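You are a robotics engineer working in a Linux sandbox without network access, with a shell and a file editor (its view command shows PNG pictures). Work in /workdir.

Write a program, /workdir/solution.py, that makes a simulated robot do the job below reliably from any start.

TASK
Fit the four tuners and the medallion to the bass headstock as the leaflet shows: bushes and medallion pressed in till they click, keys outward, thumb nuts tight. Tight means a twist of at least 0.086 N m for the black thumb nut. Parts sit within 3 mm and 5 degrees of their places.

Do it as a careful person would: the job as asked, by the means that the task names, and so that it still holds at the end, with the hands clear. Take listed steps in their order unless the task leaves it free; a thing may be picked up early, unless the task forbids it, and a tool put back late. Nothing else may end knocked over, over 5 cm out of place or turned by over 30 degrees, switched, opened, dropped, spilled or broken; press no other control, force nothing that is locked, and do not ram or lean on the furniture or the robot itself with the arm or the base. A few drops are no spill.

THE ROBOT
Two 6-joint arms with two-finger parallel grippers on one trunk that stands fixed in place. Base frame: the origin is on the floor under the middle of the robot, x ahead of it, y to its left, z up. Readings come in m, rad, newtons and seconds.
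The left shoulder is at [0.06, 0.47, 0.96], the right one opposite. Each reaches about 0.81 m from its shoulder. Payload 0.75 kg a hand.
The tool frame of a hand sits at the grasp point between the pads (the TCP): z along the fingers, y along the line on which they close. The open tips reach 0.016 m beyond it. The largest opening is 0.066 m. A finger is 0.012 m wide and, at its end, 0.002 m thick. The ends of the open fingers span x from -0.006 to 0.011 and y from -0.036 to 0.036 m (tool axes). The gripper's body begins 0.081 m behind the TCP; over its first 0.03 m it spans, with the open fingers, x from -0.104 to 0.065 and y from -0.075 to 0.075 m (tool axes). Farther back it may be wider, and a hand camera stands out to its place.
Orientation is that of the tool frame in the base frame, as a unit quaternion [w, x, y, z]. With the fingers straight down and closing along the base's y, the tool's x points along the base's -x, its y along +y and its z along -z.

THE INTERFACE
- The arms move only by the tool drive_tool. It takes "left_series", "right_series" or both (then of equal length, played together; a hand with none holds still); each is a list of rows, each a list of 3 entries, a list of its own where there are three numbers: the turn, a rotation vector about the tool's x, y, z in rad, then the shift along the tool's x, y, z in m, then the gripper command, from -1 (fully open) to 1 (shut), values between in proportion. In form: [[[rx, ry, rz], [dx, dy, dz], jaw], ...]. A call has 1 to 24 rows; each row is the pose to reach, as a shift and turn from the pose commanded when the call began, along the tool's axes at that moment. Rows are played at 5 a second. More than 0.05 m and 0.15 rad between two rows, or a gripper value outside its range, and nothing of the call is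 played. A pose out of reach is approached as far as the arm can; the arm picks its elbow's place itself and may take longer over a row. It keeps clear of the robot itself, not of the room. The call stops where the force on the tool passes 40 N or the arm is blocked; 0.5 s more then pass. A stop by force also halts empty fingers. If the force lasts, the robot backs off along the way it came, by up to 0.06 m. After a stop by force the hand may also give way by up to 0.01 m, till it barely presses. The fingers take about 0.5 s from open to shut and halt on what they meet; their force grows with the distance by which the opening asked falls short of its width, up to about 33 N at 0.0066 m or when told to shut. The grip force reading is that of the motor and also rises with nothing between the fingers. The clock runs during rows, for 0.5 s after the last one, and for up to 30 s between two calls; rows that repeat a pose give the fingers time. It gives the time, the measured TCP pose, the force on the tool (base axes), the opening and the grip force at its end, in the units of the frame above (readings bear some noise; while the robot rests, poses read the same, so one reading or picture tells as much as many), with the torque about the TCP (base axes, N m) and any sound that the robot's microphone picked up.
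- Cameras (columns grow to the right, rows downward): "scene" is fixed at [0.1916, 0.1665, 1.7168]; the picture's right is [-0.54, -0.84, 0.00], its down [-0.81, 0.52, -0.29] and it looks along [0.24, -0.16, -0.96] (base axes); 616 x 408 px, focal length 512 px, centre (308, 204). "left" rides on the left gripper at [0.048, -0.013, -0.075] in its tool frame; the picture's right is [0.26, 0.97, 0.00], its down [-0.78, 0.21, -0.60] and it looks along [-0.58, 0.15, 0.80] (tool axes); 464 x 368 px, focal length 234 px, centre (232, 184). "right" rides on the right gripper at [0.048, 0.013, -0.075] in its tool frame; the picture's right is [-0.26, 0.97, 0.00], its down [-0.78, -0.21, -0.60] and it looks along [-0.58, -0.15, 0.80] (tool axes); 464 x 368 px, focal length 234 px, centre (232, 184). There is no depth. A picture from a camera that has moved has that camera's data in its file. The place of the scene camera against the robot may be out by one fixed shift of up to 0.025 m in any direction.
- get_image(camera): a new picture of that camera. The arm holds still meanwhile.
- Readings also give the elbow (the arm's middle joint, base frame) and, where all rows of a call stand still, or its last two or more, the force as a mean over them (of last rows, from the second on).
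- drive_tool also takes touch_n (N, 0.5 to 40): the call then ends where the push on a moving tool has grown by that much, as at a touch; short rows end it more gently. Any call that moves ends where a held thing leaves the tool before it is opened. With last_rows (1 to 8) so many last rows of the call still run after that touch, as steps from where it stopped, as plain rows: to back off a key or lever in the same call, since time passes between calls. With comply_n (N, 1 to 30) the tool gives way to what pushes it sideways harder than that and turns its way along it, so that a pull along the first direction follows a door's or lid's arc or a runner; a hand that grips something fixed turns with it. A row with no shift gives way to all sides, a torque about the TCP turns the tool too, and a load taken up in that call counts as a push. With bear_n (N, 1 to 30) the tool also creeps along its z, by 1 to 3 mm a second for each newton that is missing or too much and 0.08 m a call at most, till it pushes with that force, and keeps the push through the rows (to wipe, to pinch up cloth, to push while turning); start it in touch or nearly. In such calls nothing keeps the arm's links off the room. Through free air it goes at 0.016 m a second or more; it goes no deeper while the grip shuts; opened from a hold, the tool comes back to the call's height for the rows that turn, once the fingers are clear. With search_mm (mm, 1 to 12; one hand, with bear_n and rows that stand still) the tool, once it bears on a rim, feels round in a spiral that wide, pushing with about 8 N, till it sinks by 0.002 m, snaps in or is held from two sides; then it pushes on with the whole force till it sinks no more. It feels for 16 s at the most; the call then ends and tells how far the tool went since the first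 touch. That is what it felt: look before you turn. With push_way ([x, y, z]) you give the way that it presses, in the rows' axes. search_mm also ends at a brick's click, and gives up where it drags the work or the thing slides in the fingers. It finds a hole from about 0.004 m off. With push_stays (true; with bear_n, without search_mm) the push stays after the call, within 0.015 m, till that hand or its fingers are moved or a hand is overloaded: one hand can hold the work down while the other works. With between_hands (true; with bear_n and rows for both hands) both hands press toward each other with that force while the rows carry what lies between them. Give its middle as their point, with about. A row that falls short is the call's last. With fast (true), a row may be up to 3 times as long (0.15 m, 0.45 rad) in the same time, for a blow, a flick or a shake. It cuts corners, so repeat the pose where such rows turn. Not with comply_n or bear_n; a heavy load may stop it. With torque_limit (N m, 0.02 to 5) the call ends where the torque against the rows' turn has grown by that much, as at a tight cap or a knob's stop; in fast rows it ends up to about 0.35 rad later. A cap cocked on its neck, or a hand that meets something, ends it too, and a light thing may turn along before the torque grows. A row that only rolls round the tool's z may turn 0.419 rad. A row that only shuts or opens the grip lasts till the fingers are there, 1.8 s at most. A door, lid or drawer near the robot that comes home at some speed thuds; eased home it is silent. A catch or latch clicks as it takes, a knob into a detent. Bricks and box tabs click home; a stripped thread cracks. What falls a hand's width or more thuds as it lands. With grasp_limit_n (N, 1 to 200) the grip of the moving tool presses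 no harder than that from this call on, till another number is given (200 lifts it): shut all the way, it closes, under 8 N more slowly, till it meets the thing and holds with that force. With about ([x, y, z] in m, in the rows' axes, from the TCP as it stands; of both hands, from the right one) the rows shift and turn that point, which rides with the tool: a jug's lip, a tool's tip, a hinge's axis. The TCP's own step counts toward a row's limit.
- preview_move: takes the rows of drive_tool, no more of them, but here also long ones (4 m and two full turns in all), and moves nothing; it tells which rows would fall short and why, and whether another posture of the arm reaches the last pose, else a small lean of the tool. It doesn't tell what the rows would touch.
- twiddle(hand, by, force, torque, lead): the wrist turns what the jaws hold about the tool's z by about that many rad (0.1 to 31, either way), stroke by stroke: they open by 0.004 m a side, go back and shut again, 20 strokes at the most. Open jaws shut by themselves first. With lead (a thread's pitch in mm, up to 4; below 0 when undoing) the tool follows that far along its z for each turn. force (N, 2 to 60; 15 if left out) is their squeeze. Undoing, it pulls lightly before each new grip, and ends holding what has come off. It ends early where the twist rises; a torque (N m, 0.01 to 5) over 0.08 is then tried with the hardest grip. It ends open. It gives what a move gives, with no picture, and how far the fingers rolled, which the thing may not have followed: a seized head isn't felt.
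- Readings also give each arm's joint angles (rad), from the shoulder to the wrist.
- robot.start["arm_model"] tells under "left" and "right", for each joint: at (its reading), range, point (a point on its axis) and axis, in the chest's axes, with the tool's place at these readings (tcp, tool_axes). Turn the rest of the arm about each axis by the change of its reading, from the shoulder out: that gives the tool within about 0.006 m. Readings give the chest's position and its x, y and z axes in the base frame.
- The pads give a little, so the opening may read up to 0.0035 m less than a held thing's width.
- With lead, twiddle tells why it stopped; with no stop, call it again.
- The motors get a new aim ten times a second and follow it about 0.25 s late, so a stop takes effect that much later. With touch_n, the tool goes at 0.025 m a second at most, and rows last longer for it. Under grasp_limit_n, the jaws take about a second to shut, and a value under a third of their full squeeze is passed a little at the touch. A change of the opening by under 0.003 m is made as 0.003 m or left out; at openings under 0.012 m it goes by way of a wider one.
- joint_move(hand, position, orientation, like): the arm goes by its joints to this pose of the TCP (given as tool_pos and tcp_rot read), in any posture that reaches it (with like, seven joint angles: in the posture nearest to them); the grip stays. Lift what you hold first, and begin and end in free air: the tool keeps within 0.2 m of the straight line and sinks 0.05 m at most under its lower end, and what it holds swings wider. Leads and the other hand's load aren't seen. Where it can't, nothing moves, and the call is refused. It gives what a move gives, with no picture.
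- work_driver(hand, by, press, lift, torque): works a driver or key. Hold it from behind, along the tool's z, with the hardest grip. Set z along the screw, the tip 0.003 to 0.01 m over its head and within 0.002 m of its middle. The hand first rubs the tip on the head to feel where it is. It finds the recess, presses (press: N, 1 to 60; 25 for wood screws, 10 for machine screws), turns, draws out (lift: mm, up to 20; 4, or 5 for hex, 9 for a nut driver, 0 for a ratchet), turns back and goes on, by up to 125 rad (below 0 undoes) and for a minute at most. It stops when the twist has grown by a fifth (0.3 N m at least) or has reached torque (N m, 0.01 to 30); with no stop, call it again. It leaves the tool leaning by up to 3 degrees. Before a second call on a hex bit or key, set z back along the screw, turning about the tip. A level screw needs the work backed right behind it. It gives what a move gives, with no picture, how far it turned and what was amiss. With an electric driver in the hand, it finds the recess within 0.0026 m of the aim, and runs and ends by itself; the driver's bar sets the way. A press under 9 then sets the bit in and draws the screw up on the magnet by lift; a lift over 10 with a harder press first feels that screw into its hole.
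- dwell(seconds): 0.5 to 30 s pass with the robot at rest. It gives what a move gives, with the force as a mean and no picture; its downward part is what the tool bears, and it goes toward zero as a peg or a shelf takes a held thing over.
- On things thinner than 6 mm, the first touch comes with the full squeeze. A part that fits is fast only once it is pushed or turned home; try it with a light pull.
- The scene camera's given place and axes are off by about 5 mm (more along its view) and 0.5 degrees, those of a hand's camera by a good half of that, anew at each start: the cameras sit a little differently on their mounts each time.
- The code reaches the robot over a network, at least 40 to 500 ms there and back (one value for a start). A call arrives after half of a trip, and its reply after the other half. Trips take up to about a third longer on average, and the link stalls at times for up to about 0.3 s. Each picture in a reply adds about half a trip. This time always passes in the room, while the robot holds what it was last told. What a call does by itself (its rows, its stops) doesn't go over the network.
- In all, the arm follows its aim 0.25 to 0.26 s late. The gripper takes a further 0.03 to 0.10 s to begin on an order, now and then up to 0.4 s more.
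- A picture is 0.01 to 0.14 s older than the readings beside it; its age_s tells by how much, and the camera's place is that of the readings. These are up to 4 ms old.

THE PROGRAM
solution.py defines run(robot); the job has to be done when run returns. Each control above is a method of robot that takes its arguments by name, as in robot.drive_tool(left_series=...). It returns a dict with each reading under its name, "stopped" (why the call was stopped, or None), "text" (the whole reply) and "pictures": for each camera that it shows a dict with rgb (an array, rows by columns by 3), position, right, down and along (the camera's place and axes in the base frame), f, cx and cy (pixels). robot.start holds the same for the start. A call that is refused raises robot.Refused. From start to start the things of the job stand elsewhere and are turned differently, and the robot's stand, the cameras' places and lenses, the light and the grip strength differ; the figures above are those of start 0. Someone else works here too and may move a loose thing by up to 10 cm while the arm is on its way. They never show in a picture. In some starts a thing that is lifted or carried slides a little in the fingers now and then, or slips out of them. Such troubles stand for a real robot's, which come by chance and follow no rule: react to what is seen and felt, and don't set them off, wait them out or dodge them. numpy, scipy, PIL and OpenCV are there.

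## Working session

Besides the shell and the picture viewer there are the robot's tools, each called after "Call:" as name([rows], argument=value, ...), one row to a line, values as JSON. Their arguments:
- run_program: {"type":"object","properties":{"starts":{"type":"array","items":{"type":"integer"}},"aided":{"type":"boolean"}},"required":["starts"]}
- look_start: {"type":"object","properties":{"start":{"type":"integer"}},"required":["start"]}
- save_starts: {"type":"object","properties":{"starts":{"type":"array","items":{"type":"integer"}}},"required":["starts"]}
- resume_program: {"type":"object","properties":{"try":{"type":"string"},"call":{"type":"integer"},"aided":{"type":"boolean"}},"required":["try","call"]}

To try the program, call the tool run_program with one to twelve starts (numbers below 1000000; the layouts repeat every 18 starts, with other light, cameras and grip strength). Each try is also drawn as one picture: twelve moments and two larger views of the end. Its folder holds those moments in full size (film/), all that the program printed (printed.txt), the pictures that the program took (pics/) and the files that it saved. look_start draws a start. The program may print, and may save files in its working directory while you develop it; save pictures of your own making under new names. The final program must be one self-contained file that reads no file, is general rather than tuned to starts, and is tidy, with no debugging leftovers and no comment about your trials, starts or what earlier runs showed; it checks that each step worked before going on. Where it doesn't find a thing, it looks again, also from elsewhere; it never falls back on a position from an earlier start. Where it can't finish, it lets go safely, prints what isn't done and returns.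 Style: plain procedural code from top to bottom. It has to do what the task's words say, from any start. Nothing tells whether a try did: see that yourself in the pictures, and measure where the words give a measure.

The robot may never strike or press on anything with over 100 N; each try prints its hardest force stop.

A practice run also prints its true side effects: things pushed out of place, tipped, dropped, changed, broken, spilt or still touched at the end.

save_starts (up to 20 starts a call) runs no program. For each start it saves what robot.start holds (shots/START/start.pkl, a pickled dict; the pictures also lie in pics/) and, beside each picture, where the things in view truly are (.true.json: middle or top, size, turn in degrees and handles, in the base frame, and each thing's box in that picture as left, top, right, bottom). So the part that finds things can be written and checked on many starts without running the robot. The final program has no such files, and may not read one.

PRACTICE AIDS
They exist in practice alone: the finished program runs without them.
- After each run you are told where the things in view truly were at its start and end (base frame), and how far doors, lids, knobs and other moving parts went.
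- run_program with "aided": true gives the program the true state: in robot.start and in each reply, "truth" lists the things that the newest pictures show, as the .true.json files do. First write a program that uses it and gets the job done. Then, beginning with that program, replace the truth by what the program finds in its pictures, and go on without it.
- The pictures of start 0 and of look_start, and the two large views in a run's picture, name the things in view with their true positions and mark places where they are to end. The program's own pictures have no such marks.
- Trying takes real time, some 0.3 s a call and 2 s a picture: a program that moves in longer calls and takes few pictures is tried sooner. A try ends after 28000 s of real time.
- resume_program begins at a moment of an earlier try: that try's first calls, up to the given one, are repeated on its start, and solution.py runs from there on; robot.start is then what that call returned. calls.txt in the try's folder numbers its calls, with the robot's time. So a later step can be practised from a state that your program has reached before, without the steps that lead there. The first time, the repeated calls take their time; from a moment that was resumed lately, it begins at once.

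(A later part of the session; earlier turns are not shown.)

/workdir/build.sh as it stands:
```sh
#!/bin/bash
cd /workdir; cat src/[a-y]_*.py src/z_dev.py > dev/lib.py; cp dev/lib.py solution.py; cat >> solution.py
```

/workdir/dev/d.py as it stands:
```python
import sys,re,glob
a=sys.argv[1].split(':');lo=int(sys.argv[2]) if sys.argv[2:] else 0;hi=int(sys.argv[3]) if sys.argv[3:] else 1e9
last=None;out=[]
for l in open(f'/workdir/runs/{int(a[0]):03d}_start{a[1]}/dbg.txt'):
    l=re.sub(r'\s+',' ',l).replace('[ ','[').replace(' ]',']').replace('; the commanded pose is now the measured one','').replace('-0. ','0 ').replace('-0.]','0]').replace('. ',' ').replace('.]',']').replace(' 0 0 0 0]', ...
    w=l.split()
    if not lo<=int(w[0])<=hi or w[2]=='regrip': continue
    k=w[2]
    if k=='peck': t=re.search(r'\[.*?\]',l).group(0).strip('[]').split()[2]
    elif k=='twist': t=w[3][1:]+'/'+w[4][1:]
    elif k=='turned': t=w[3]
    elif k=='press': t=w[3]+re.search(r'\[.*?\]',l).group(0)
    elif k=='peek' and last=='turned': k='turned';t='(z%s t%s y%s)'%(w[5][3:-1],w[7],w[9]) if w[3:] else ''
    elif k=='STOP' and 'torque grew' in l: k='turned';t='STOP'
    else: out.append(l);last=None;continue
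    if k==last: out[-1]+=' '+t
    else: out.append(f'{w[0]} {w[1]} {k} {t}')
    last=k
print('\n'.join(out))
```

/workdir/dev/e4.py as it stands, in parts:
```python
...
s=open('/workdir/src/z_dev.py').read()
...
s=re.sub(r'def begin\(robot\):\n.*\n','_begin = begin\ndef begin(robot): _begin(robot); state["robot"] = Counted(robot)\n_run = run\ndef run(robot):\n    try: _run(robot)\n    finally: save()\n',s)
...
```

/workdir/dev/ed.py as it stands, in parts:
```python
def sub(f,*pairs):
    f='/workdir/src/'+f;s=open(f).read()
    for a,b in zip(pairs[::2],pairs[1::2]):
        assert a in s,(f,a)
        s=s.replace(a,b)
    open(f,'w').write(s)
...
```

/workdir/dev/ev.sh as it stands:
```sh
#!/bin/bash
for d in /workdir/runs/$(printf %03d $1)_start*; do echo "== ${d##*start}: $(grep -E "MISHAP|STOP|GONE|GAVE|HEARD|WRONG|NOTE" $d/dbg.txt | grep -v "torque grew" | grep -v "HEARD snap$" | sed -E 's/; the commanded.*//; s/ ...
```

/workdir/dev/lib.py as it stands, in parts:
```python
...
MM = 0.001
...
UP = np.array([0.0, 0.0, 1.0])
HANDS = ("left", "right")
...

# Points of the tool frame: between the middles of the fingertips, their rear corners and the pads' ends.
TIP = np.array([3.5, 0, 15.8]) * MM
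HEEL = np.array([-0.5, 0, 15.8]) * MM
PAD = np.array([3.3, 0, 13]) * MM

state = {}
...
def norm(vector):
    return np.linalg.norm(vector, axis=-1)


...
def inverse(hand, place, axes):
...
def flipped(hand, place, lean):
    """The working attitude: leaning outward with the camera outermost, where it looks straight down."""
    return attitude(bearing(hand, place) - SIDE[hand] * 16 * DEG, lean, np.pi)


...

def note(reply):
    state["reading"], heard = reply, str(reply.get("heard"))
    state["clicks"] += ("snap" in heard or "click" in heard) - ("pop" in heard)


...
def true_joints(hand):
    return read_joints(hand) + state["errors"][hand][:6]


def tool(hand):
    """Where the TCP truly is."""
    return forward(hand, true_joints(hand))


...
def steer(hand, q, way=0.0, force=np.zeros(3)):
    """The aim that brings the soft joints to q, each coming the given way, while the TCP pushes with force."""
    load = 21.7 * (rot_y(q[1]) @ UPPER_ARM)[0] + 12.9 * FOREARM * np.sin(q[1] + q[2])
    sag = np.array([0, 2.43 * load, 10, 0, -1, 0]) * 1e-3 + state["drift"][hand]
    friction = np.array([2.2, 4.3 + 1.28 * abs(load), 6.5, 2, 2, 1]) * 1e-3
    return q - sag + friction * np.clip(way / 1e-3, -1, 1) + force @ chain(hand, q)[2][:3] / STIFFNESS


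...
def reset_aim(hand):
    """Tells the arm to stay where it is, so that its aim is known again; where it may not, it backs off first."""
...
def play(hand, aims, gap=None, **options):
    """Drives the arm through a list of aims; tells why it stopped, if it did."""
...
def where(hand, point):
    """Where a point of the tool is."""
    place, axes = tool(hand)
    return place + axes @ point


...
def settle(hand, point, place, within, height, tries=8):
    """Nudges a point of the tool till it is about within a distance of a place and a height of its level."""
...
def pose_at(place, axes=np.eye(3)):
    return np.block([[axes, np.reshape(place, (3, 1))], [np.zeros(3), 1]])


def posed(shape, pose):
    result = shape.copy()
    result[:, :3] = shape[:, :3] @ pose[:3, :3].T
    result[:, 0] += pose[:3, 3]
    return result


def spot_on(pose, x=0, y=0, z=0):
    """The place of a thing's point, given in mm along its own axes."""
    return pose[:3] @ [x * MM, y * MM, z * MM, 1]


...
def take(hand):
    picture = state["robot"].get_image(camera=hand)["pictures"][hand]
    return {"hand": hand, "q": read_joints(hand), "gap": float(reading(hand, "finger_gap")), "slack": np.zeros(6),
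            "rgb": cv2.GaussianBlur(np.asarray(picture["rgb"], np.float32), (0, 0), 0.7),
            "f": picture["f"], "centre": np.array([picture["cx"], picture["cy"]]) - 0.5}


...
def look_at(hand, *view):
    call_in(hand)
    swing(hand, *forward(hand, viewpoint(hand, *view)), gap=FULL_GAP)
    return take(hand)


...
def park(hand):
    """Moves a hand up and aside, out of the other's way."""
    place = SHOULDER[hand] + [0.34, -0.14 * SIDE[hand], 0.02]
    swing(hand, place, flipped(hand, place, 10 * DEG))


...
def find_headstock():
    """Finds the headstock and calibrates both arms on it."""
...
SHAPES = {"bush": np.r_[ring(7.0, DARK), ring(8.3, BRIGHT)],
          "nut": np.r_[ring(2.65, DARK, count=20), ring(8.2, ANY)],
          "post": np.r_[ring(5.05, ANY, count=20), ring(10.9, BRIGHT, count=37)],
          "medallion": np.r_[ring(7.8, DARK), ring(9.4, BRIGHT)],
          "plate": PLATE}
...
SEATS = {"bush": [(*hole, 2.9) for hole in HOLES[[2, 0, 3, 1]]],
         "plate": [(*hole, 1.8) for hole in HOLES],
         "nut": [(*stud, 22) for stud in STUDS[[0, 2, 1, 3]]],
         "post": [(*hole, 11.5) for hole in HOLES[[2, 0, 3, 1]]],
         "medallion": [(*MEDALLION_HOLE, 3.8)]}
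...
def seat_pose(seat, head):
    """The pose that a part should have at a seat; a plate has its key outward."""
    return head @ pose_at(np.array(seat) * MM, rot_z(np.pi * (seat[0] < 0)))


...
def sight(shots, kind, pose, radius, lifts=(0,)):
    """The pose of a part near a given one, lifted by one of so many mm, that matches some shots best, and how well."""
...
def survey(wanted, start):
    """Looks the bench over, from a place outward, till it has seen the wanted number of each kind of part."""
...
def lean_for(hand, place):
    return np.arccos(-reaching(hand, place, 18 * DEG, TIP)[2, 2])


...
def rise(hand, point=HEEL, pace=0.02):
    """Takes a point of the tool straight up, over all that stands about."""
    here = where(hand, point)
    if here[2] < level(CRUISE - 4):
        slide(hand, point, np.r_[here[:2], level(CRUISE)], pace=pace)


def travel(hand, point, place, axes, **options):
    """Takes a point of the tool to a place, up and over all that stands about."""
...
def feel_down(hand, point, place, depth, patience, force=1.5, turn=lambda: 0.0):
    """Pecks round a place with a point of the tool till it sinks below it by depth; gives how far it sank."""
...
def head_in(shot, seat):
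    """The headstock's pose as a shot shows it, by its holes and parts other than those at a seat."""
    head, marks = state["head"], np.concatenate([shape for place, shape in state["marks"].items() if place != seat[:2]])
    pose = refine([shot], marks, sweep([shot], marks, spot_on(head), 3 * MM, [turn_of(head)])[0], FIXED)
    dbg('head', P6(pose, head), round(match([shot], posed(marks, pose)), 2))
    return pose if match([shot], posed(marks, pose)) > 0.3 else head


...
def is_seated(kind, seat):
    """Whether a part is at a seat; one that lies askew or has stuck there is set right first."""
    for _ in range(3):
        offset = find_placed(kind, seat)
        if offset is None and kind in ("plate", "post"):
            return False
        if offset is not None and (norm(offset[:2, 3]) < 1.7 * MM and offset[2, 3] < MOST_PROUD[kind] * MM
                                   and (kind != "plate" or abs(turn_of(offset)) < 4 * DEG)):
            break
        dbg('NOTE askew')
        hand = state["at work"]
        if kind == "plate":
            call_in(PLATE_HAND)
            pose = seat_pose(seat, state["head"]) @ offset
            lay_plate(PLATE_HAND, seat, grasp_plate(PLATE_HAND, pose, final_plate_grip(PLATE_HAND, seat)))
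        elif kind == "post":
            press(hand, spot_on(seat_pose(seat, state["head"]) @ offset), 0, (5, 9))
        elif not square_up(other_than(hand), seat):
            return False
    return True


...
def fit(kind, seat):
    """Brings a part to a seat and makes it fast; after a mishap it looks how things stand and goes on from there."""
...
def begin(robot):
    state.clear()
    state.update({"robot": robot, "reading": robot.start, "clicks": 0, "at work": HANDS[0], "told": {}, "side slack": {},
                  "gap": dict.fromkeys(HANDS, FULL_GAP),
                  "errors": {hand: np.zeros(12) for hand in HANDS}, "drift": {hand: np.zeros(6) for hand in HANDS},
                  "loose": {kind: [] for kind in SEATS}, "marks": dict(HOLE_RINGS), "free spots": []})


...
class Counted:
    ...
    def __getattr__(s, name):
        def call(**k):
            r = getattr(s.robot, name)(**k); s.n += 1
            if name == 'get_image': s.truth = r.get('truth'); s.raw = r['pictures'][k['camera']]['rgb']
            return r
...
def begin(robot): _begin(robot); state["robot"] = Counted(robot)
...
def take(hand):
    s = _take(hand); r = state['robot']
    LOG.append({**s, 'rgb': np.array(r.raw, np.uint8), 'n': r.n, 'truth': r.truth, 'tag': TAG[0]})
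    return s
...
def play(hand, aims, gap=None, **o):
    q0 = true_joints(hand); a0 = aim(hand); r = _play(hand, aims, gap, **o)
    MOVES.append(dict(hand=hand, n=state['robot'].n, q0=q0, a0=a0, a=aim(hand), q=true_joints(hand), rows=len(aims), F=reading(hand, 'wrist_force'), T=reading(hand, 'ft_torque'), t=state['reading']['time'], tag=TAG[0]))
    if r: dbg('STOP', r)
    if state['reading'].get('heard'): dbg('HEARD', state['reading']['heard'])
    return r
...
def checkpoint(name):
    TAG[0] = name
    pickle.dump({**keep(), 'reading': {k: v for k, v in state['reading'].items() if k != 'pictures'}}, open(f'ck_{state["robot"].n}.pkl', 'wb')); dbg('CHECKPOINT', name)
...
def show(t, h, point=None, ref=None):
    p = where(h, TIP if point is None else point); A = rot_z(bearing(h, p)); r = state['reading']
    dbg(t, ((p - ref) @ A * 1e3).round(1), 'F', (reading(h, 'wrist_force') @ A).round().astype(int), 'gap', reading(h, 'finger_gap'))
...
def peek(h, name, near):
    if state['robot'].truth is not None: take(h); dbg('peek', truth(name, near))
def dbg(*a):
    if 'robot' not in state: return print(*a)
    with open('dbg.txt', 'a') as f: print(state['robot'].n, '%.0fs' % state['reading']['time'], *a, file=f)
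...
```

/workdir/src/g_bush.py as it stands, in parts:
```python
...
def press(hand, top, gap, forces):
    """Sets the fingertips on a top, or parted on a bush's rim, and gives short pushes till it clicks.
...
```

```bash
cd /workdir/dev && cat ed.py && cat > /tmp/e.py <<'E'
from ed import *
sub('a_kin', '''# Points of the tool frame: between the middles of the fingertips, their rear corners and the pads' ends.
TIP = np.array([3.5, 0, 15.8]) * MM
HEEL = np.array([-0.5, 0, 15.8]) * MM
''', '''# Points of the tool frame: between the fingertips' middles, their rear corners, the spots
# with which they press when they lean, and the pads' ends.
TIP = np.array([3.5, 0, 15.8]) * MM
HEEL = np.array([-0.5, 0, 15.8]) * MM
SOLE = np.array([-2.3, 0, 15.2]) * MM
''')
sub('b_move', '''def note(reply):
    state["reading"], heard = reply, str(reply.get("heard"))
    state["clicks"] += ("snap" in heard or "click" in heard) - ("pop" in heard)
''', '''def listen(reply):
    """Counts the parts that are heard to click home, less those that pop out."""
    heard = str(reply.get("heard"))
    state["clicks"] += ("snap" in heard or "click" in heard) - ("pop" in heard)
    return reply


def note(reply):
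    state["reading"] = listen(reply)
''')
sub('c_see', 'state["robot"].get_image(camera=hand)["pictures"][hand]', 'listen(state["robot"].get_image(camera=hand))["pictures"][hand]')
open('../src/g_bush.py', 'w').write('''

# ---------------------------------------------------------------- pressing

RIM_GAP = 12.4 * MM


def land_on(hand, top, within):
    """Sets the fingertips lightly on a top, within a distance of it on the line on which they close."""
    for _ in range(4):
        settle(hand, SOLE, top + UP * 1.8 * MM, within * 0.8, 0.8 * MM)
        feel_down(hand, SOLE, top, 4 * MM, 2)
        show('over', hand, SOLE, top)
        if norm((where(hand, SOLE) - top) * [1, 1, 0] @ tool(hand)[1] * [0.45, 1, 0.45]) < within:
            break


def bear_down(hand, forces, leeway):
    """Pushes harder and harder, till a click or till the fingers give way by more than leeway, and lifts off.

    Gives how far the fingers have skidded along the line on which they close.
    """
    clicks, q, start, axes = state["clicks"], true_joints(hand), where(hand, SOLE), tool(hand)[1]
    for force in forces:
        stopped = play(hand, [steer(hand, q, np.eye(6)[1], -UP * force)] * 2)
        slip = where(hand, SOLE) - start
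        show('press %d' % force, hand, SOLE, start)
        if stopped or state["clicks"] > clicks or max(-slip[2] - 0.035 * MM * force, abs(slip @ axes[:, 1])) > leeway:
            break
    peek(hand, 'bush', start)
    play(hand, [steer(hand, q)] + [steer(hand, inverse(hand, start + UP * 5 * MM - axes @ SOLE, axes))] * 2)
    return slip @ axes[:, 1]


def press_top(hand, top, forces):
    """Presses on a solid top with shut fingers."""
    travel(hand, SOLE, top + UP * 5 * MM, flipped(hand, top, lean_for(hand, top)), gap=0)
    land_on(hand, top, 0.8 * MM)
    bear_down(hand, forces, 3 * MM)
    rise(hand)


def press_rim(hand, top, leeway):
    """Presses on a bush's rim with a finger either side. It cocks unless they are well centred; then they start afresh."""
    clicks, aside, axes = state["clicks"], 0.0, flipped(hand, top, lean_for(hand, top))
    travel(hand, SOLE, top + UP * 5 * MM, axes, gap=RIM_GAP)
    for _ in range(3):
        rim, score = sight([take(hand)], "bush", pose_at(top), 2 * MM)
        if state["clicks"] > clicks or score < 0.4:
            break
        land_on(hand, spot_on(rim) + axes[:, 1] * aside, 0.4 * MM)
        aside -= 0.4 * MM * np.sign(bear_down(hand, range(5, 27, 3), leeway))
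    rise(hand)


def press_home(kind, seat, attempt):
    hand = state["at work"]
    top = spot_on(head_in(look_at(hand, spot_on(state["head"], *seat), 0.135), seat), *seat) + UP * MM
    if kind == "bush":
        press_rim(hand, top, (0.45 + 0.1 * attempt) * MM)
    else:
        press_top(hand, top, range(5, 30, 3))
    peek(hand, kind, top)
''')
sub('m_job', 'press(hand, spot_on(seat_pose(seat, state["head"]) @ offset), 0, (5, 9))', 'press_top(hand, spot_on(seat_pose(seat, state["head"]) @ offset), (5, 9))')
sub('z_dev', "if name == 'get_image': s.truth", "if name == 'get_image' and r.get('heard'): dbg('HEARD in picture', r['heard'])\n            if name == 'get_image': s.truth")
E
PYTHONPATH=. python /tmp/e.py; cd ..; cat > dev/x_b.py <<'E'

def _run(robot):
    begin(robot)
    for hand in HANDS: reset_aim(hand)
    for hand in HANDS: park(hand)
    find_headstock()
    survey({'bush': 4}, np.array([0.36, 0.1, 0.75]))
    for seat in SEATS['bush']:
        checkpoint('bush'); fit('bush', seat)
        state["marks"][seat[:2]] = posed(SHAPES['bush'], seat_pose(seat, np.eye(4)))
E
cat > dev/pj.py <<'E'
import sys,re,glob,numpy as np
for d in sorted(sum([glob.glob(f'/workdir/runs/{int(a):03d}_*') for a in sys.argv[1:]],[])):
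    o='';last='';fl='';n=0;p='';kind=''
    for l in open(d+'/dbg.txt'):
        w=l.split(); V=lambda: np.array([float(x) for x in re.search(r'\[(.*?)\]',l).group(1).split()])
        if w[2]=='CHECKPOINT':
            kind=w[3]
            if kind in('bush','medallion'): o+='| '
        if kind not in('bush','medallion'): continue
        if w[2]=='over': v0=V(); fl=''; n+=1
        if w[2]=='HEARD': fl='*'
        if w[2]=='FETCH': o+='F'
        if w[2]=='MISHAP': o+='M '
        if w[2]=='STOP' and 'limit' in l: o+='!'
        if w[2]=='press': p='%s%s%s'%('.'*(n-1),w[3],fl)+(' ' if fl else '(%.1f,%.1f,%.1f>%.1f,%.1f,%.1f)'%(*v0,*V()))
        elif p and w[2]!='HEARD':
            o+=p; p=''; n=0
            if w[2]=='peek' and not fl and w[3:]: o+='t'+w[-3]+' '
    print(d.split('start')[1],o[:600])
E
./build.sh < dev/x_b.py
```

```text
def sub(f,*pairs):
    f='/workdir/src/'+f;s=open(f).read()
    for a,b in zip(pairs[::2],pairs[1::2]):
        assert a in s,(f,a)
        s=s.replace(a,b)
    open(f,'w').write(s)
def setdef(f,name,text):
    import re
    f='/workdir/src/'+f;s=open(f).read()
    m=re.search(r'^def '+name+r'\(.*?(?=^\S|\Z)',s,re.S|re.M);assert m,name
    body=m.group(0);tail=body[len(body.rstrip()):]
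    s=s[:m.start()]+(text.strip('\n')+tail if text else '')+s[m.end():]
    open(f,'w').write(s)Traceback (most recent call last):
  File "/tmp/e.py", line 2, in <module>
    sub('a_kin', '''# Points of the tool frame: between the middles of the fingertips, their rear corners and the pads' ends.
    ~~~^^^^^^^^^^^^^^^^^^^^^^^^^^^^^^^^^^^^^^^^^^^^^^^^^^^^^^^^^^^^^^^^^^^^^^^^^^^^^^^^^^^^^^^^^^^^^^^^^^^^^^^^^^^^^^^^^^^^^^
    TIP = np.array([3.5, 0, 15.8]) * MM
    ^^^^^^^^^^^^^^^^^^^^^^^^^^^^^^^^^^^
    ...<5 lines>...
    SOLE = np.array([-2.3, 0, 15.2]) * MM
    ^^^^^^^^^^^^^^^^^^^^^^^^^^^^^^^^^^^^^
    ''')
    ^^^^
  File "/workdir/dev/ed.py", line 2, in sub
    f='/workdir/src/'+f;s=open(f).read()
                          ~~~~^^^
FileNotFoundError: [Errno 2] No such file or directory: '/workdir/src/a_kin'
```

Call:
run_program(starts=[1,10,16,24,25,28], aided=true)

```text
start 1: the program ran to its end; ended at 352 s after 284 calls; force stops 0; side effects: none; picture: runs/058_start1/film.png
truly, at the start (base frame, m): tuner plate middle [0.461, 0.142, 0.746], turned -88.0 degrees; geared string post middle [0.441, -0.069, 0.769], turned -90.0 degrees; tuner plate middle [0.433, 0.295, 0.746], turned -68.0 degrees; geared string post middle [0.441, -0.123, 0.769], turned -90.0 degrees; tuner plate middle [0.568, 0.176, 0.746], turned -80.0 degrees; geared string post middle [0.441, -0.177, 0.769], turned -90.0 degrees; tuner plate middle [0.571, 0.329, 0.746], turned -76.0 degrees; geared string post middle [0.441, -0.231, 0.769], turned -90.0 degrees; brass bush middle [0.361, 0.18, 0.757], turned -91.0 degrees; black thumb nut middle [0.361, -0.07, 0.766], turned -90.0 degrees; brass bush middle [0.361, 0.13, 0.757], turned -90.0 degrees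; black thumb nut middle [0.361, -0.12, 0.766], turned -90.0 degrees; brass bush middle [0.35, 0.097, 0.757], turned -88.0 degrees; black thumb nut middle [0.361, -0.17, 0.766], turned -90.0 degrees; brass bush middle [0.361, 0.03, 0.757], turned -90.0 degrees; black thumb nut middle [0.361, -0.22, 0.766], turned -90.0 degrees
truly, at the end (base frame, m): tuner plate middle [0.461, 0.142, 0.746], turned -88.0 degrees; geared string post middle [0.441, -0.069, 0.769], turned -90.0 degrees; tuner plate middle [0.433, 0.295, 0.746], turned -68.0 degrees; tuner plate middle [0.568, 0.176, 0.746], turned -80.0 degrees; tuner plate middle [0.571, 0.329, 0.746], turned -76.0 degrees; geared string post middle [0.441, -0.231, 0.769], turned -90.0 degrees; brass bush middle [0.512, 0.108, 0.78], turned -82.0 degrees; black thumb nut middle [0.361, -0.07, 0.766], turned -90.0 degrees; black thumb nut middle [0.361, -0.12, 0.766], turned -90.0 degrees; brass bush middle [0.512, 0.038, 0.78], turned -78.0 degrees; black thumb nut middle [0.361, -0.17, 0.766], turned -90.0 degrees; brass bush middle [0.554, 0.018, 0.78], turned -77.0 degrees; black thumb nut middle [0.361, -0.22, 0.766], turned -90.0 degrees; tuner leaflet middle [0.726, 0.055, 0.873], turned -90.0 degrees

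start 10: the program ran to its end; ended at 425 s after 351 calls; force stops 0; side effects: none; picture: runs/058_start10/film.png
truly, at the start (base frame, m): tuner plate middle [0.452, 0.125, 0.746], turned -86.0 degrees; geared string post middle [0.441, -0.069, 0.769], turned -90.0 degrees; tuner plate middle [0.443, 0.311, 0.746], turned -107.0 degrees; geared string post middle [0.441, -0.123, 0.769], turned -90.0 degrees; tuner plate middle [0.557, 0.202, 0.746], turned -80.0 degrees; geared string post middle [0.441, -0.177, 0.769], turned -90.0 degrees; tuner plate middle [0.583, 0.346, 0.746], turned -77.0 degrees; geared string post middle [0.441, -0.231, 0.769], turned -90.0 degrees; brass bush middle [0.361, 0.18, 0.757], turned -90.0 degrees; black thumb nut middle [0.361, -0.07, 0.766], turned -90.0 degrees; brass bush middle [0.361, 0.129, 0.757], turned -86.0 degrees; black thumb nut middle [0.361, -0.12, 0.766], turned -90.0 degrees; brass bush middle [0.361, 0.08, 0.757], turned -90.0 degrees; black thumb nut middle [0.361, -0.17, 0.766], turned -90.0 degrees; brass bush middle [0.354, 0.045, 0.757], turned -94.0 degrees; black thumb nut middle [0.361, -0.22, 0.766], turned -90.0 degrees
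truly, at the end (base frame, m): tuner plate middle [0.452, 0.125, 0.746], turned -86.0 degrees; geared string post middle [0.441, -0.069, 0.769], turned -90.0 degrees; tuner plate middle [0.443, 0.311, 0.746], turned -107.0 degrees; geared string post middle [0.441, -0.123, 0.769], turned -90.0 degrees; tuner plate middle [0.557, 0.202, 0.746], turned -80.0 degrees; geared string post middle [0.441, -0.177, 0.769], turned -90.0 degrees; tuner plate middle [0.583, 0.346, 0.746], turned -77.0 degrees; geared string post middle [0.441, -0.231, 0.769], turned -90.0 degrees; brass bush middle [0.512, 0.108, 0.78], turned -86.0 degrees; black thumb nut middle [0.361, -0.07, 0.766], turned -90.0 degrees; brass bush middle [0.554, 0.088, 0.78], turned -63.0 degrees; black thumb nut middle [0.361, -0.12, 0.766], turned -90.0 degrees; brass bush middle [0.512, 0.038, 0.78], turned -98.0 degrees; black thumb nut middle [0.361, -0.17, 0.766], turned -90.0 degrees; brass bush middle [0.554, 0.018, 0.78], turned -87.0 degrees; black thumb nut middle [0.361, -0.22, 0.766], turned -90.0 degrees

start 16: the program ran to its end; ended at 485 s after 428 calls; force stops 0; side effects: none; picture: runs/058_start16/film.png
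truly, at the start (base frame, m): tuner plate middle [0.45, 0.182, 0.746], turned -67.0 degrees; geared string post middle [0.441, -0.069, 0.769], turned -90.0 degrees; tuner plate middle [0.414, 0.327, 0.746], turned -74.0 degrees; geared string post middle [0.441, -0.123, 0.769], turned -90.0 degrees; tuner plate middle [0.579, 0.196, 0.746], turned -77.0 degrees; geared string post middle [0.441, -0.177, 0.769], turned -90.0 degrees; tuner plate middle [0.579, 0.319, 0.746], turned -84.0 degrees; geared string post middle [0.441, -0.231, 0.769], turned -90.0 degrees; brass bush middle [0.354, 0.166, 0.757], turned -99.0 degrees; black thumb nut middle [0.361, -0.07, 0.766], turned -90.0 degrees; brass bush middle [0.361, 0.13, 0.757], turned -90.0 degrees; black thumb nut middle [0.361, -0.12, 0.766], turned -90.0 degrees; brass bush middle [0.361, 0.08, 0.757], turned -90.0 degrees; black thumb nut middle [0.361, -0.17, 0.766], turned -90.0 degrees; brass bush middle [0.368, 0.015, 0.757], turned -90.0 degrees; black thumb nut middle [0.361, -0.22, 0.766], turned -90.0 degrees
truly, at the end (base frame, m): tuner plate middle [0.45, 0.182, 0.746], turned -67.0 degrees; geared string post middle [0.441, -0.069, 0.769], turned -90.0 degrees; tuner plate middle [0.414, 0.327, 0.746], turned -74.0 degrees; tuner plate middle [0.579, 0.196, 0.746], turned -77.0 degrees; geared string post middle [0.441, -0.177, 0.769], turned -90.0 degrees; tuner plate middle [0.579, 0.319, 0.746], turned -84.0 degrees; geared string post middle [0.441, -0.231, 0.769], turned -90.0 degrees; brass bush middle [0.512, 0.108, 0.78], turned -75.0 degrees; black thumb nut middle [0.361, -0.07, 0.766], turned -90.0 degrees; black thumb nut middle [0.361, -0.12, 0.766], turned -90.0 degrees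; brass bush middle [0.512, 0.038, 0.78], turned -83.0 degrees; black thumb nut middle [0.361, -0.17, 0.766], turned -90.0 degrees; brass bush middle [0.554, 0.018, 0.78], turned -77.0 degrees; black thumb nut middle [0.361, -0.22, 0.766], turned -90.0 degrees; tuner leaflet middle [0.747, 0.065, 0.873], turned -89.0 degrees

start 24: the program ran to its end; ended at 410 s after 306 calls; force stops 0; side effects: none; picture: runs/058_start24/film.png
truly, at the start (base frame, m): tuner plate middle [0.462, 0.142, 0.746], turned -95.0 degrees; geared string post middle [0.441, -0.069, 0.769], turned -90.0 degrees; tuner plate middle [0.449, 0.309, 0.746], turned -96.0 degrees; geared string post middle [0.441, -0.123, 0.769], turned -90.0 degrees; tuner plate middle [0.578, 0.178, 0.746], turned -77.0 degrees; geared string post middle [0.441, -0.177, 0.769], turned -90.0 degrees; tuner plate middle [0.561, 0.315, 0.746], turned -62.0 degrees; geared string post middle [0.441, -0.231, 0.769], turned -90.0 degrees; brass bush middle [0.352, 0.163, 0.757], turned -88.0 degrees; black thumb nut middle [0.361, -0.07, 0.766], turned -90.0 degrees; brass bush middle [0.362, 0.129, 0.757], turned -84.0 degrees; black thumb nut middle [0.361, -0.12, 0.766], turned -90.0 degrees; brass bush middle [0.361, 0.08, 0.757], turned -90.0 degrees; black thumb nut middle [0.361, -0.17, 0.766], turned -90.0 degrees; brass bush middle [0.361, 0.03, 0.757], turned -90.0 degrees; black thumb nut middle [0.361, -0.22, 0.766], turned -90.0 degrees
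truly, at the end (base frame, m): tuner plate middle [0.462, 0.142, 0.746], turned -95.0 degrees; geared string post middle [0.441, -0.069, 0.769], turned -90.0 degrees; geared string post middle [0.441, -0.123, 0.769], turned -90.0 degrees; geared string post middle [0.441, -0.177, 0.769], turned -90.0 degrees; geared string post middle [0.441, -0.231, 0.769], turned -90.0 degrees; brass bush middle [0.512, 0.108, 0.78], turned -83.0 degrees; black thumb nut middle [0.361, -0.07, 0.766], turned -90.0 degrees; black thumb nut middle [0.361, -0.12, 0.766], turned -90.0 degrees; brass bush middle [0.512, 0.038, 0.78], turned -80.0 degrees; black thumb nut middle [0.361, -0.17, 0.766], turned -90.0 degrees; brass bush middle [0.554, 0.018, 0.78], turned -79.0 degrees; black thumb nut middle [0.361, -0.22, 0.766], turned -90.0 degrees; round blue medallion middle [0.361, -0.02, 0.757], turned -90.0 degrees; tuner leaflet middle [0.748, 0.059, 0.873], turned -89.0 degrees

start 25: the program ran to its end; ended at 437 s after 322 calls; force stops 0; side effects: none; picture: runs/058_start25/film.png
truly, at the start (base frame, m): tuner plate middle [0.465, 0.181, 0.746], turned -120.0 degrees; geared string post middle [0.441, -0.069, 0.769], turned -90.0 degrees; tuner plate middle [0.447, 0.325, 0.746], turned -121.0 degrees; geared string post middle [0.441, -0.123, 0.769], turned -90.0 degrees; tuner plate middle [0.573, 0.219, 0.746], turned -92.0 degrees; geared string post middle [0.441, -0.177, 0.769], turned -90.0 degrees; tuner plate middle [0.607, 0.351, 0.746], turned -84.0 degrees; geared string post middle [0.441, -0.231, 0.769], turned -90.0 degrees; brass bush middle [0.352, 0.193, 0.757], turned -78.0 degrees; black thumb nut middle [0.361,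 -0.07, 0.766], turned -90.0 degrees; brass bush middle [0.368, 0.143, 0.757], turned -92.0 degrees; black thumb nut middle [0.361, -0.12, 0.766], turned -90.0 degrees; brass bush middle [0.361, 0.08, 0.757], turned -90.0 degrees; black thumb nut middle [0.361, -0.17, 0.766], turned -90.0 degrees; brass bush middle [0.361, 0.03, 0.757], turned -90.0 degrees; black thumb nut middle [0.361, -0.22, 0.766], turned -90.0 degrees
truly, at the end (base frame, m): tuner plate middle [0.465, 0.181, 0.746], turned -120.0 degrees; geared string post middle [0.441, -0.069, 0.769], turned -90.0 degrees; tuner plate middle [0.447, 0.325, 0.746], turned -121.0 degrees; geared string post middle [0.441, -0.177, 0.769], turned -90.0 degrees; geared string post middle [0.441, -0.231, 0.769], turned -90.0 degrees; brass bush middle [0.512, 0.108, 0.78], turned -67.0 degrees; black thumb nut middle [0.361, -0.07, 0.766], turned -90.0 degrees; black thumb nut middle [0.361, -0.12, 0.766], turned -90.0 degrees; brass bush middle [0.512, 0.038, 0.78], turned -81.0 degrees; black thumb nut middle [0.361, -0.17, 0.766], turned -90.0 degrees; brass bush middle [0.554, 0.018, 0.78], turned -76.0 degrees; black thumb nut middle [0.361, -0.22, 0.766], turned -90.0 degrees; round blue medallion middle [0.361, -0.02, 0.757], turned -90.0 degrees; tuner leaflet middle [0.738, 0.046, 0.873], turned -87.0 degrees

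start 28: the program ran to its end; ended at 390 s after 322 calls; force stops 0; side effects: none; picture: runs/058_start28/film.png
truly, at the start (base frame, m): tuner plate middle [0.452, 0.125, 0.746], turned -86.0 degrees; geared string post middle [0.441, -0.069, 0.769], turned -90.0 degrees; tuner plate middle [0.443, 0.311, 0.746], turned -107.0 degrees; geared string post middle [0.441, -0.123, 0.769], turned -90.0 degrees; tuner plate middle [0.557, 0.202, 0.746], turned -80.0 degrees; geared string post middle [0.441, -0.177, 0.769], turned -90.0 degrees; tuner plate middle [0.583, 0.346, 0.746], turned -77.0 degrees; geared string post middle [0.441, -0.231, 0.769], turned -90.0 degrees; brass bush middle [0.361, 0.18, 0.757], turned -90.0 degrees; black thumb nut middle [0.361, -0.07, 0.766], turned -90.0 degrees; brass bush middle [0.361, 0.129, 0.757], turned -86.0 degrees; black thumb nut middle [0.361, -0.12, 0.766], turned -90.0 degrees; brass bush middle [0.361, 0.08, 0.757], turned -90.0 degrees; black thumb nut middle [0.361, -0.17, 0.766], turned -90.0 degrees; brass bush middle [0.354, 0.045, 0.757], turned -94.0 degrees; black thumb nut middle [0.361, -0.22, 0.766], turned -90.0 degrees
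truly, at the end (base frame, m): tuner plate middle [0.452, 0.125, 0.746], turned -86.0 degrees; geared string post middle [0.441, -0.069, 0.769], turned -90.0 degrees; geared string post middle [0.441, -0.123, 0.769], turned -90.0 degrees; geared string post middle [0.441, -0.177, 0.769], turned -90.0 degrees; geared string post middle [0.441, -0.231, 0.769], turned -90.0 degrees; brass bush middle [0.512, 0.108, 0.78], turned -99.0 degrees; black thumb nut middle [0.361, -0.07, 0.766], turned -90.0 degrees; black thumb nut middle [0.361, -0.12, 0.766], turned -90.0 degrees; brass bush middle [0.512, 0.038, 0.78], turned -92.0 degrees; black thumb nut middle [0.361, -0.17, 0.766], turned -90.0 degrees; brass bush middle [0.554, 0.018, 0.78], turned -85.0 degrees; black thumb nut middle [0.361, -0.22, 0.766], turned -90.0 degrees; round blue medallion middle [0.361, -0.02, 0.757], turned -90.0 degrees; tuner leaflet middle [0.74, 0.048, 0.873], turned -92.0 degrees
```

```bash
cd /workdir && python dev/pj.py 58; dev/ev.sh 58
```

```text
1 | F12(0.7,-0.3,1.2>0.1,-0.4,1.5)t0 13* | F12* | F12* | F12* 
10 | F..12* | F12(0.9,-0.1,-0.0>2.1,-0.1,1.2)t0 13(-0.7,-0.1,-0.0>-0.8,-0.5,-0.7)t4 15* | F.12(-0.2,-0.4,0.2>1.0,-0.1,0.2)t0 13* | F12* 
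16 | F.12(-0.4,-0.2,0.9>-1.6,2.3,-2.6)t8 ..13* | F12(0.4,0.2,0.5>1.2,0.4,1.0)t0 13(-0.9,0.2,1.3>-0.2,-0.2,0.4)t2 15(-0.9,0.3,1.0>-0.3,0.4,0.2)t3 16(0.3,0.5,0.9>0.9,0.3,0.6)t0 15(-0.4,0.2,0.9>-0.3,0.2,0.1)t3 16(0.5,0.1,1.2>0.6,-0.0,0.6)t1 18* | F12(0.4,0.3,1.0>0.5,0.3,0.9)t0 13(-0.3,-0.4,1.3>0.8,0.1,3.8)t0 15* | F.12* 
24 | F12* | F12* | F12* | FF12* 
25 | F12(-0.5,0.2,-0.7>0.3,-0.1,-1.2)t3 13(0.7,0.1,-0.8>0.9,0.2,-1.0)t0 15* | F12(0.3,-0.1,-0.9>-0.2,4.0,-3.5)t3 13* | F12* | F.12* 
28 | F..12(0.1,0.2,0.2>0.2,0.2,0.1)t1 13* | F12* | F12* | F12(-0.0,-0.3,0.7>-0.1,-0.4,0.7)t0 13* 
== 1: 
== 10: 
== 16: 
== 24: 
== 25: 
== 28: 
```

```bash
cd /workdir/dev && sed -i "s#f='/workdir/src/'+f;#f='/workdir/src/'+f.replace('.py','')+'.py';#" ed.py && PYTHONPATH=. python /tmp/e.py && cd .. && ./build.sh < dev/x_b.py && python -c "import solution; print(solution.RIM_GAP)"; python dev/d.py 48:25 1225 1480 | cut -c1-170 | head -150
```

```text
0.012400000000000001
1225 1984s peck -0.1 -1.9 -1.7 -1.8 -1.7 -1.7
1232 1994s dab -2.2 0
1233 1996s peck 0.5 0.9 0.4 -1.2 -0.2 -1.6 -2.4
1241 2007s dab 0 1
1242 2008s peck 3.1 2.3 1.7 1.6 1.3 1.4 -0.5 -0.5 -1.6 -2.1 -2.3 -2.4 -1.7 -2.1 -1.9
1258 2030s dab 0 -1
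1259 2032s peck 2.6 1.2 0.2 0.8 0 -1.5
1265 2040s dab 3.3 0
1266 2041s peck 2 0.9 -0.7 -1.8 -1.9 -1.9 -1.9 -1.8
1276 2055s dab -3.3 0
1277 2056s peck 1.3 -0.6 -0.7 -1 -2 -2 -2.4 -2.6
1285 2066s hold [-0.3 0.7 0 0 0 0.1] 0.54 tilt 0.9 gap 0.0211 [0.512, 0.108, 0.812] tilt 9 yaw -72.0
1285 2066s askew 3.2
1287 2068s hold [-0.3 0.6] 0.61 tilt 0.2 gap 0.0211 [0.515, 0.106, 0.818] tilt 10 yaw -70.0
1299 2099s swing [0.8 1.5 9.8] 0.4 [0.513, 0.105, 0.828] tilt 10 yaw -70.0
1301 2101s hold [0 0.1] 0.57 tilt 0.2 gap 0.0211 [0.511, 0.108, 0.82] tilt 1 yaw -70.0
1301 2101s head [0 -0.4 -0.1 0 0 -0.1] 0.82
1303 2104s dab 0 0
1304 2105s peck 3.3 2.3 2.2 0.6 -2 -3.1 -3.3 -3.8 -6.3 -9.8 -11.8 -12.1 -12.7 -12.7 -14 -14.5 -15.1
1321 2128s hold [0.1 0 0 0 0 0.2] 0.67 tilt 0.9 gap 0.0211 [0.512, 0.108, 0.799] tilt 2 yaw -70.0
1321 2128s askew 0.7
1330 2137s head [-0.2 -0.1 0 0 0 0.2] 0.8
1330 2137s sight3 [-0.2 0.4 -2.4 0 0 0] 0.57
1330 2137s sight3 [-0.4 1.5 1.6 0 0 0] 0.3
1330 2137s placed 0.7 [0.512, 0.108, 0.772] tilt 0 yaw -69.0
1330 2137s CHECKPOINT post
1337 2146s sight3 [-0.2 -0.9 0.8 0 0 0] 0.78
1337 2146s FETCH post left lean 42
1340 2149s sight1 [-0.3 -0.4] 0.76
1342 2153s at [-0.1 0.3 0.2] F [12 1 -1] gap 0.034
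1344 2154s hold [0.2 0.2] 0.73 tilt 0.0 gap 0.0211 [0.441, -0.123, 0.769] tilt 0 yaw -90.0
1345 2157s held [-0.9 0.8 72.7] F [13 1 -1] gap 0.0211
1348 2161s hold [0 0.1] 0.69 tilt 0.5 gap 0.0211 [0.554, 0.088, 0.817] tilt 1 yaw -70.0
1360 2192s swing [0.8 1.5 -1] 0.57 [0.553, 0.088, 0.825] tilt 2 yaw -70.0
1362 2193s hold [-0.1 0.1 0 0 0 -0.2] 0.69 tilt 0.5 gap 0.0211 [0.553, 0.086, 0.818] tilt 2 yaw -71.0
1362 2193s head [-0.4 0.4 -0.1 0 0 0] 0.72
1363 2195s dab 0 0
1364 2196s peck 1.3 -1.4 -1.6 -1.6 -1.7 -1.7
1370 2205s dab 1.1 0
1371 2206s peck 0.5 -1.7 -1.5 -1.6 -1.6 -1.6
1377 2215s dab -1.1 0
1378 2216s peck 2.4 0.9 0.6 -1.8 -1.8 -1.8 -1.6 -1.7
1389 2231s dab 2.2 0
1390 2233s peck -0.1 -0.8 -1.4 -1.5 -0.7 -0.8 -1.1 -1.4
1400 2247s dab -2.2 0
1401 2248s peck 1.2 0.8 -0.8 0.7 0.1 -0.5 -2.4
1408 2258s dab 0 1
1409 2260s peck 2.4 0.4 -1.7 -1.2 -1.3 -1.5 -1.5
1417 2271s dab 0 -1
1418 2272s peck 2.4 1.7 0.6 1.7 0.7 -0.5
1425 2282s dab 3.3 0
1426 2283s peck 2.6 0.7 1.7 0.9 -1 -1 -1.5 -1.6
1436 2297s dab -3.3 0
1437 2299s peck 3.3 1.4 1.1 0 1.5 0.5 -0.8 -1.8 -2.7 -3 -3.5 -3.2 -4.2 -5.9 -7.3 -8.7 -9.6
1454 2322s HEARD pop
1454 2322s peck -9.9 -10.3 -10.3 -10.2 -10.4 -10.9 -11 -11.1 -11.3 -11.1 -11.1 -11.3 -11.5
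1467 2341s hold [0.1 0.3 -0.1 -4 -3.1 -11.4] 0.74 tilt 23.9 gap 0.0214 [0.549, 0.084, 0.804] tilt 16 yaw -72.0
1467 2341s askew 13.5
1471 2347s hold [0.1 0.3 0 -0.1 0 2.6] 0.66 tilt 1.5 gap 0.0214 [0.555, 0.085, 0.818] tilt 9 yaw -68.0
```

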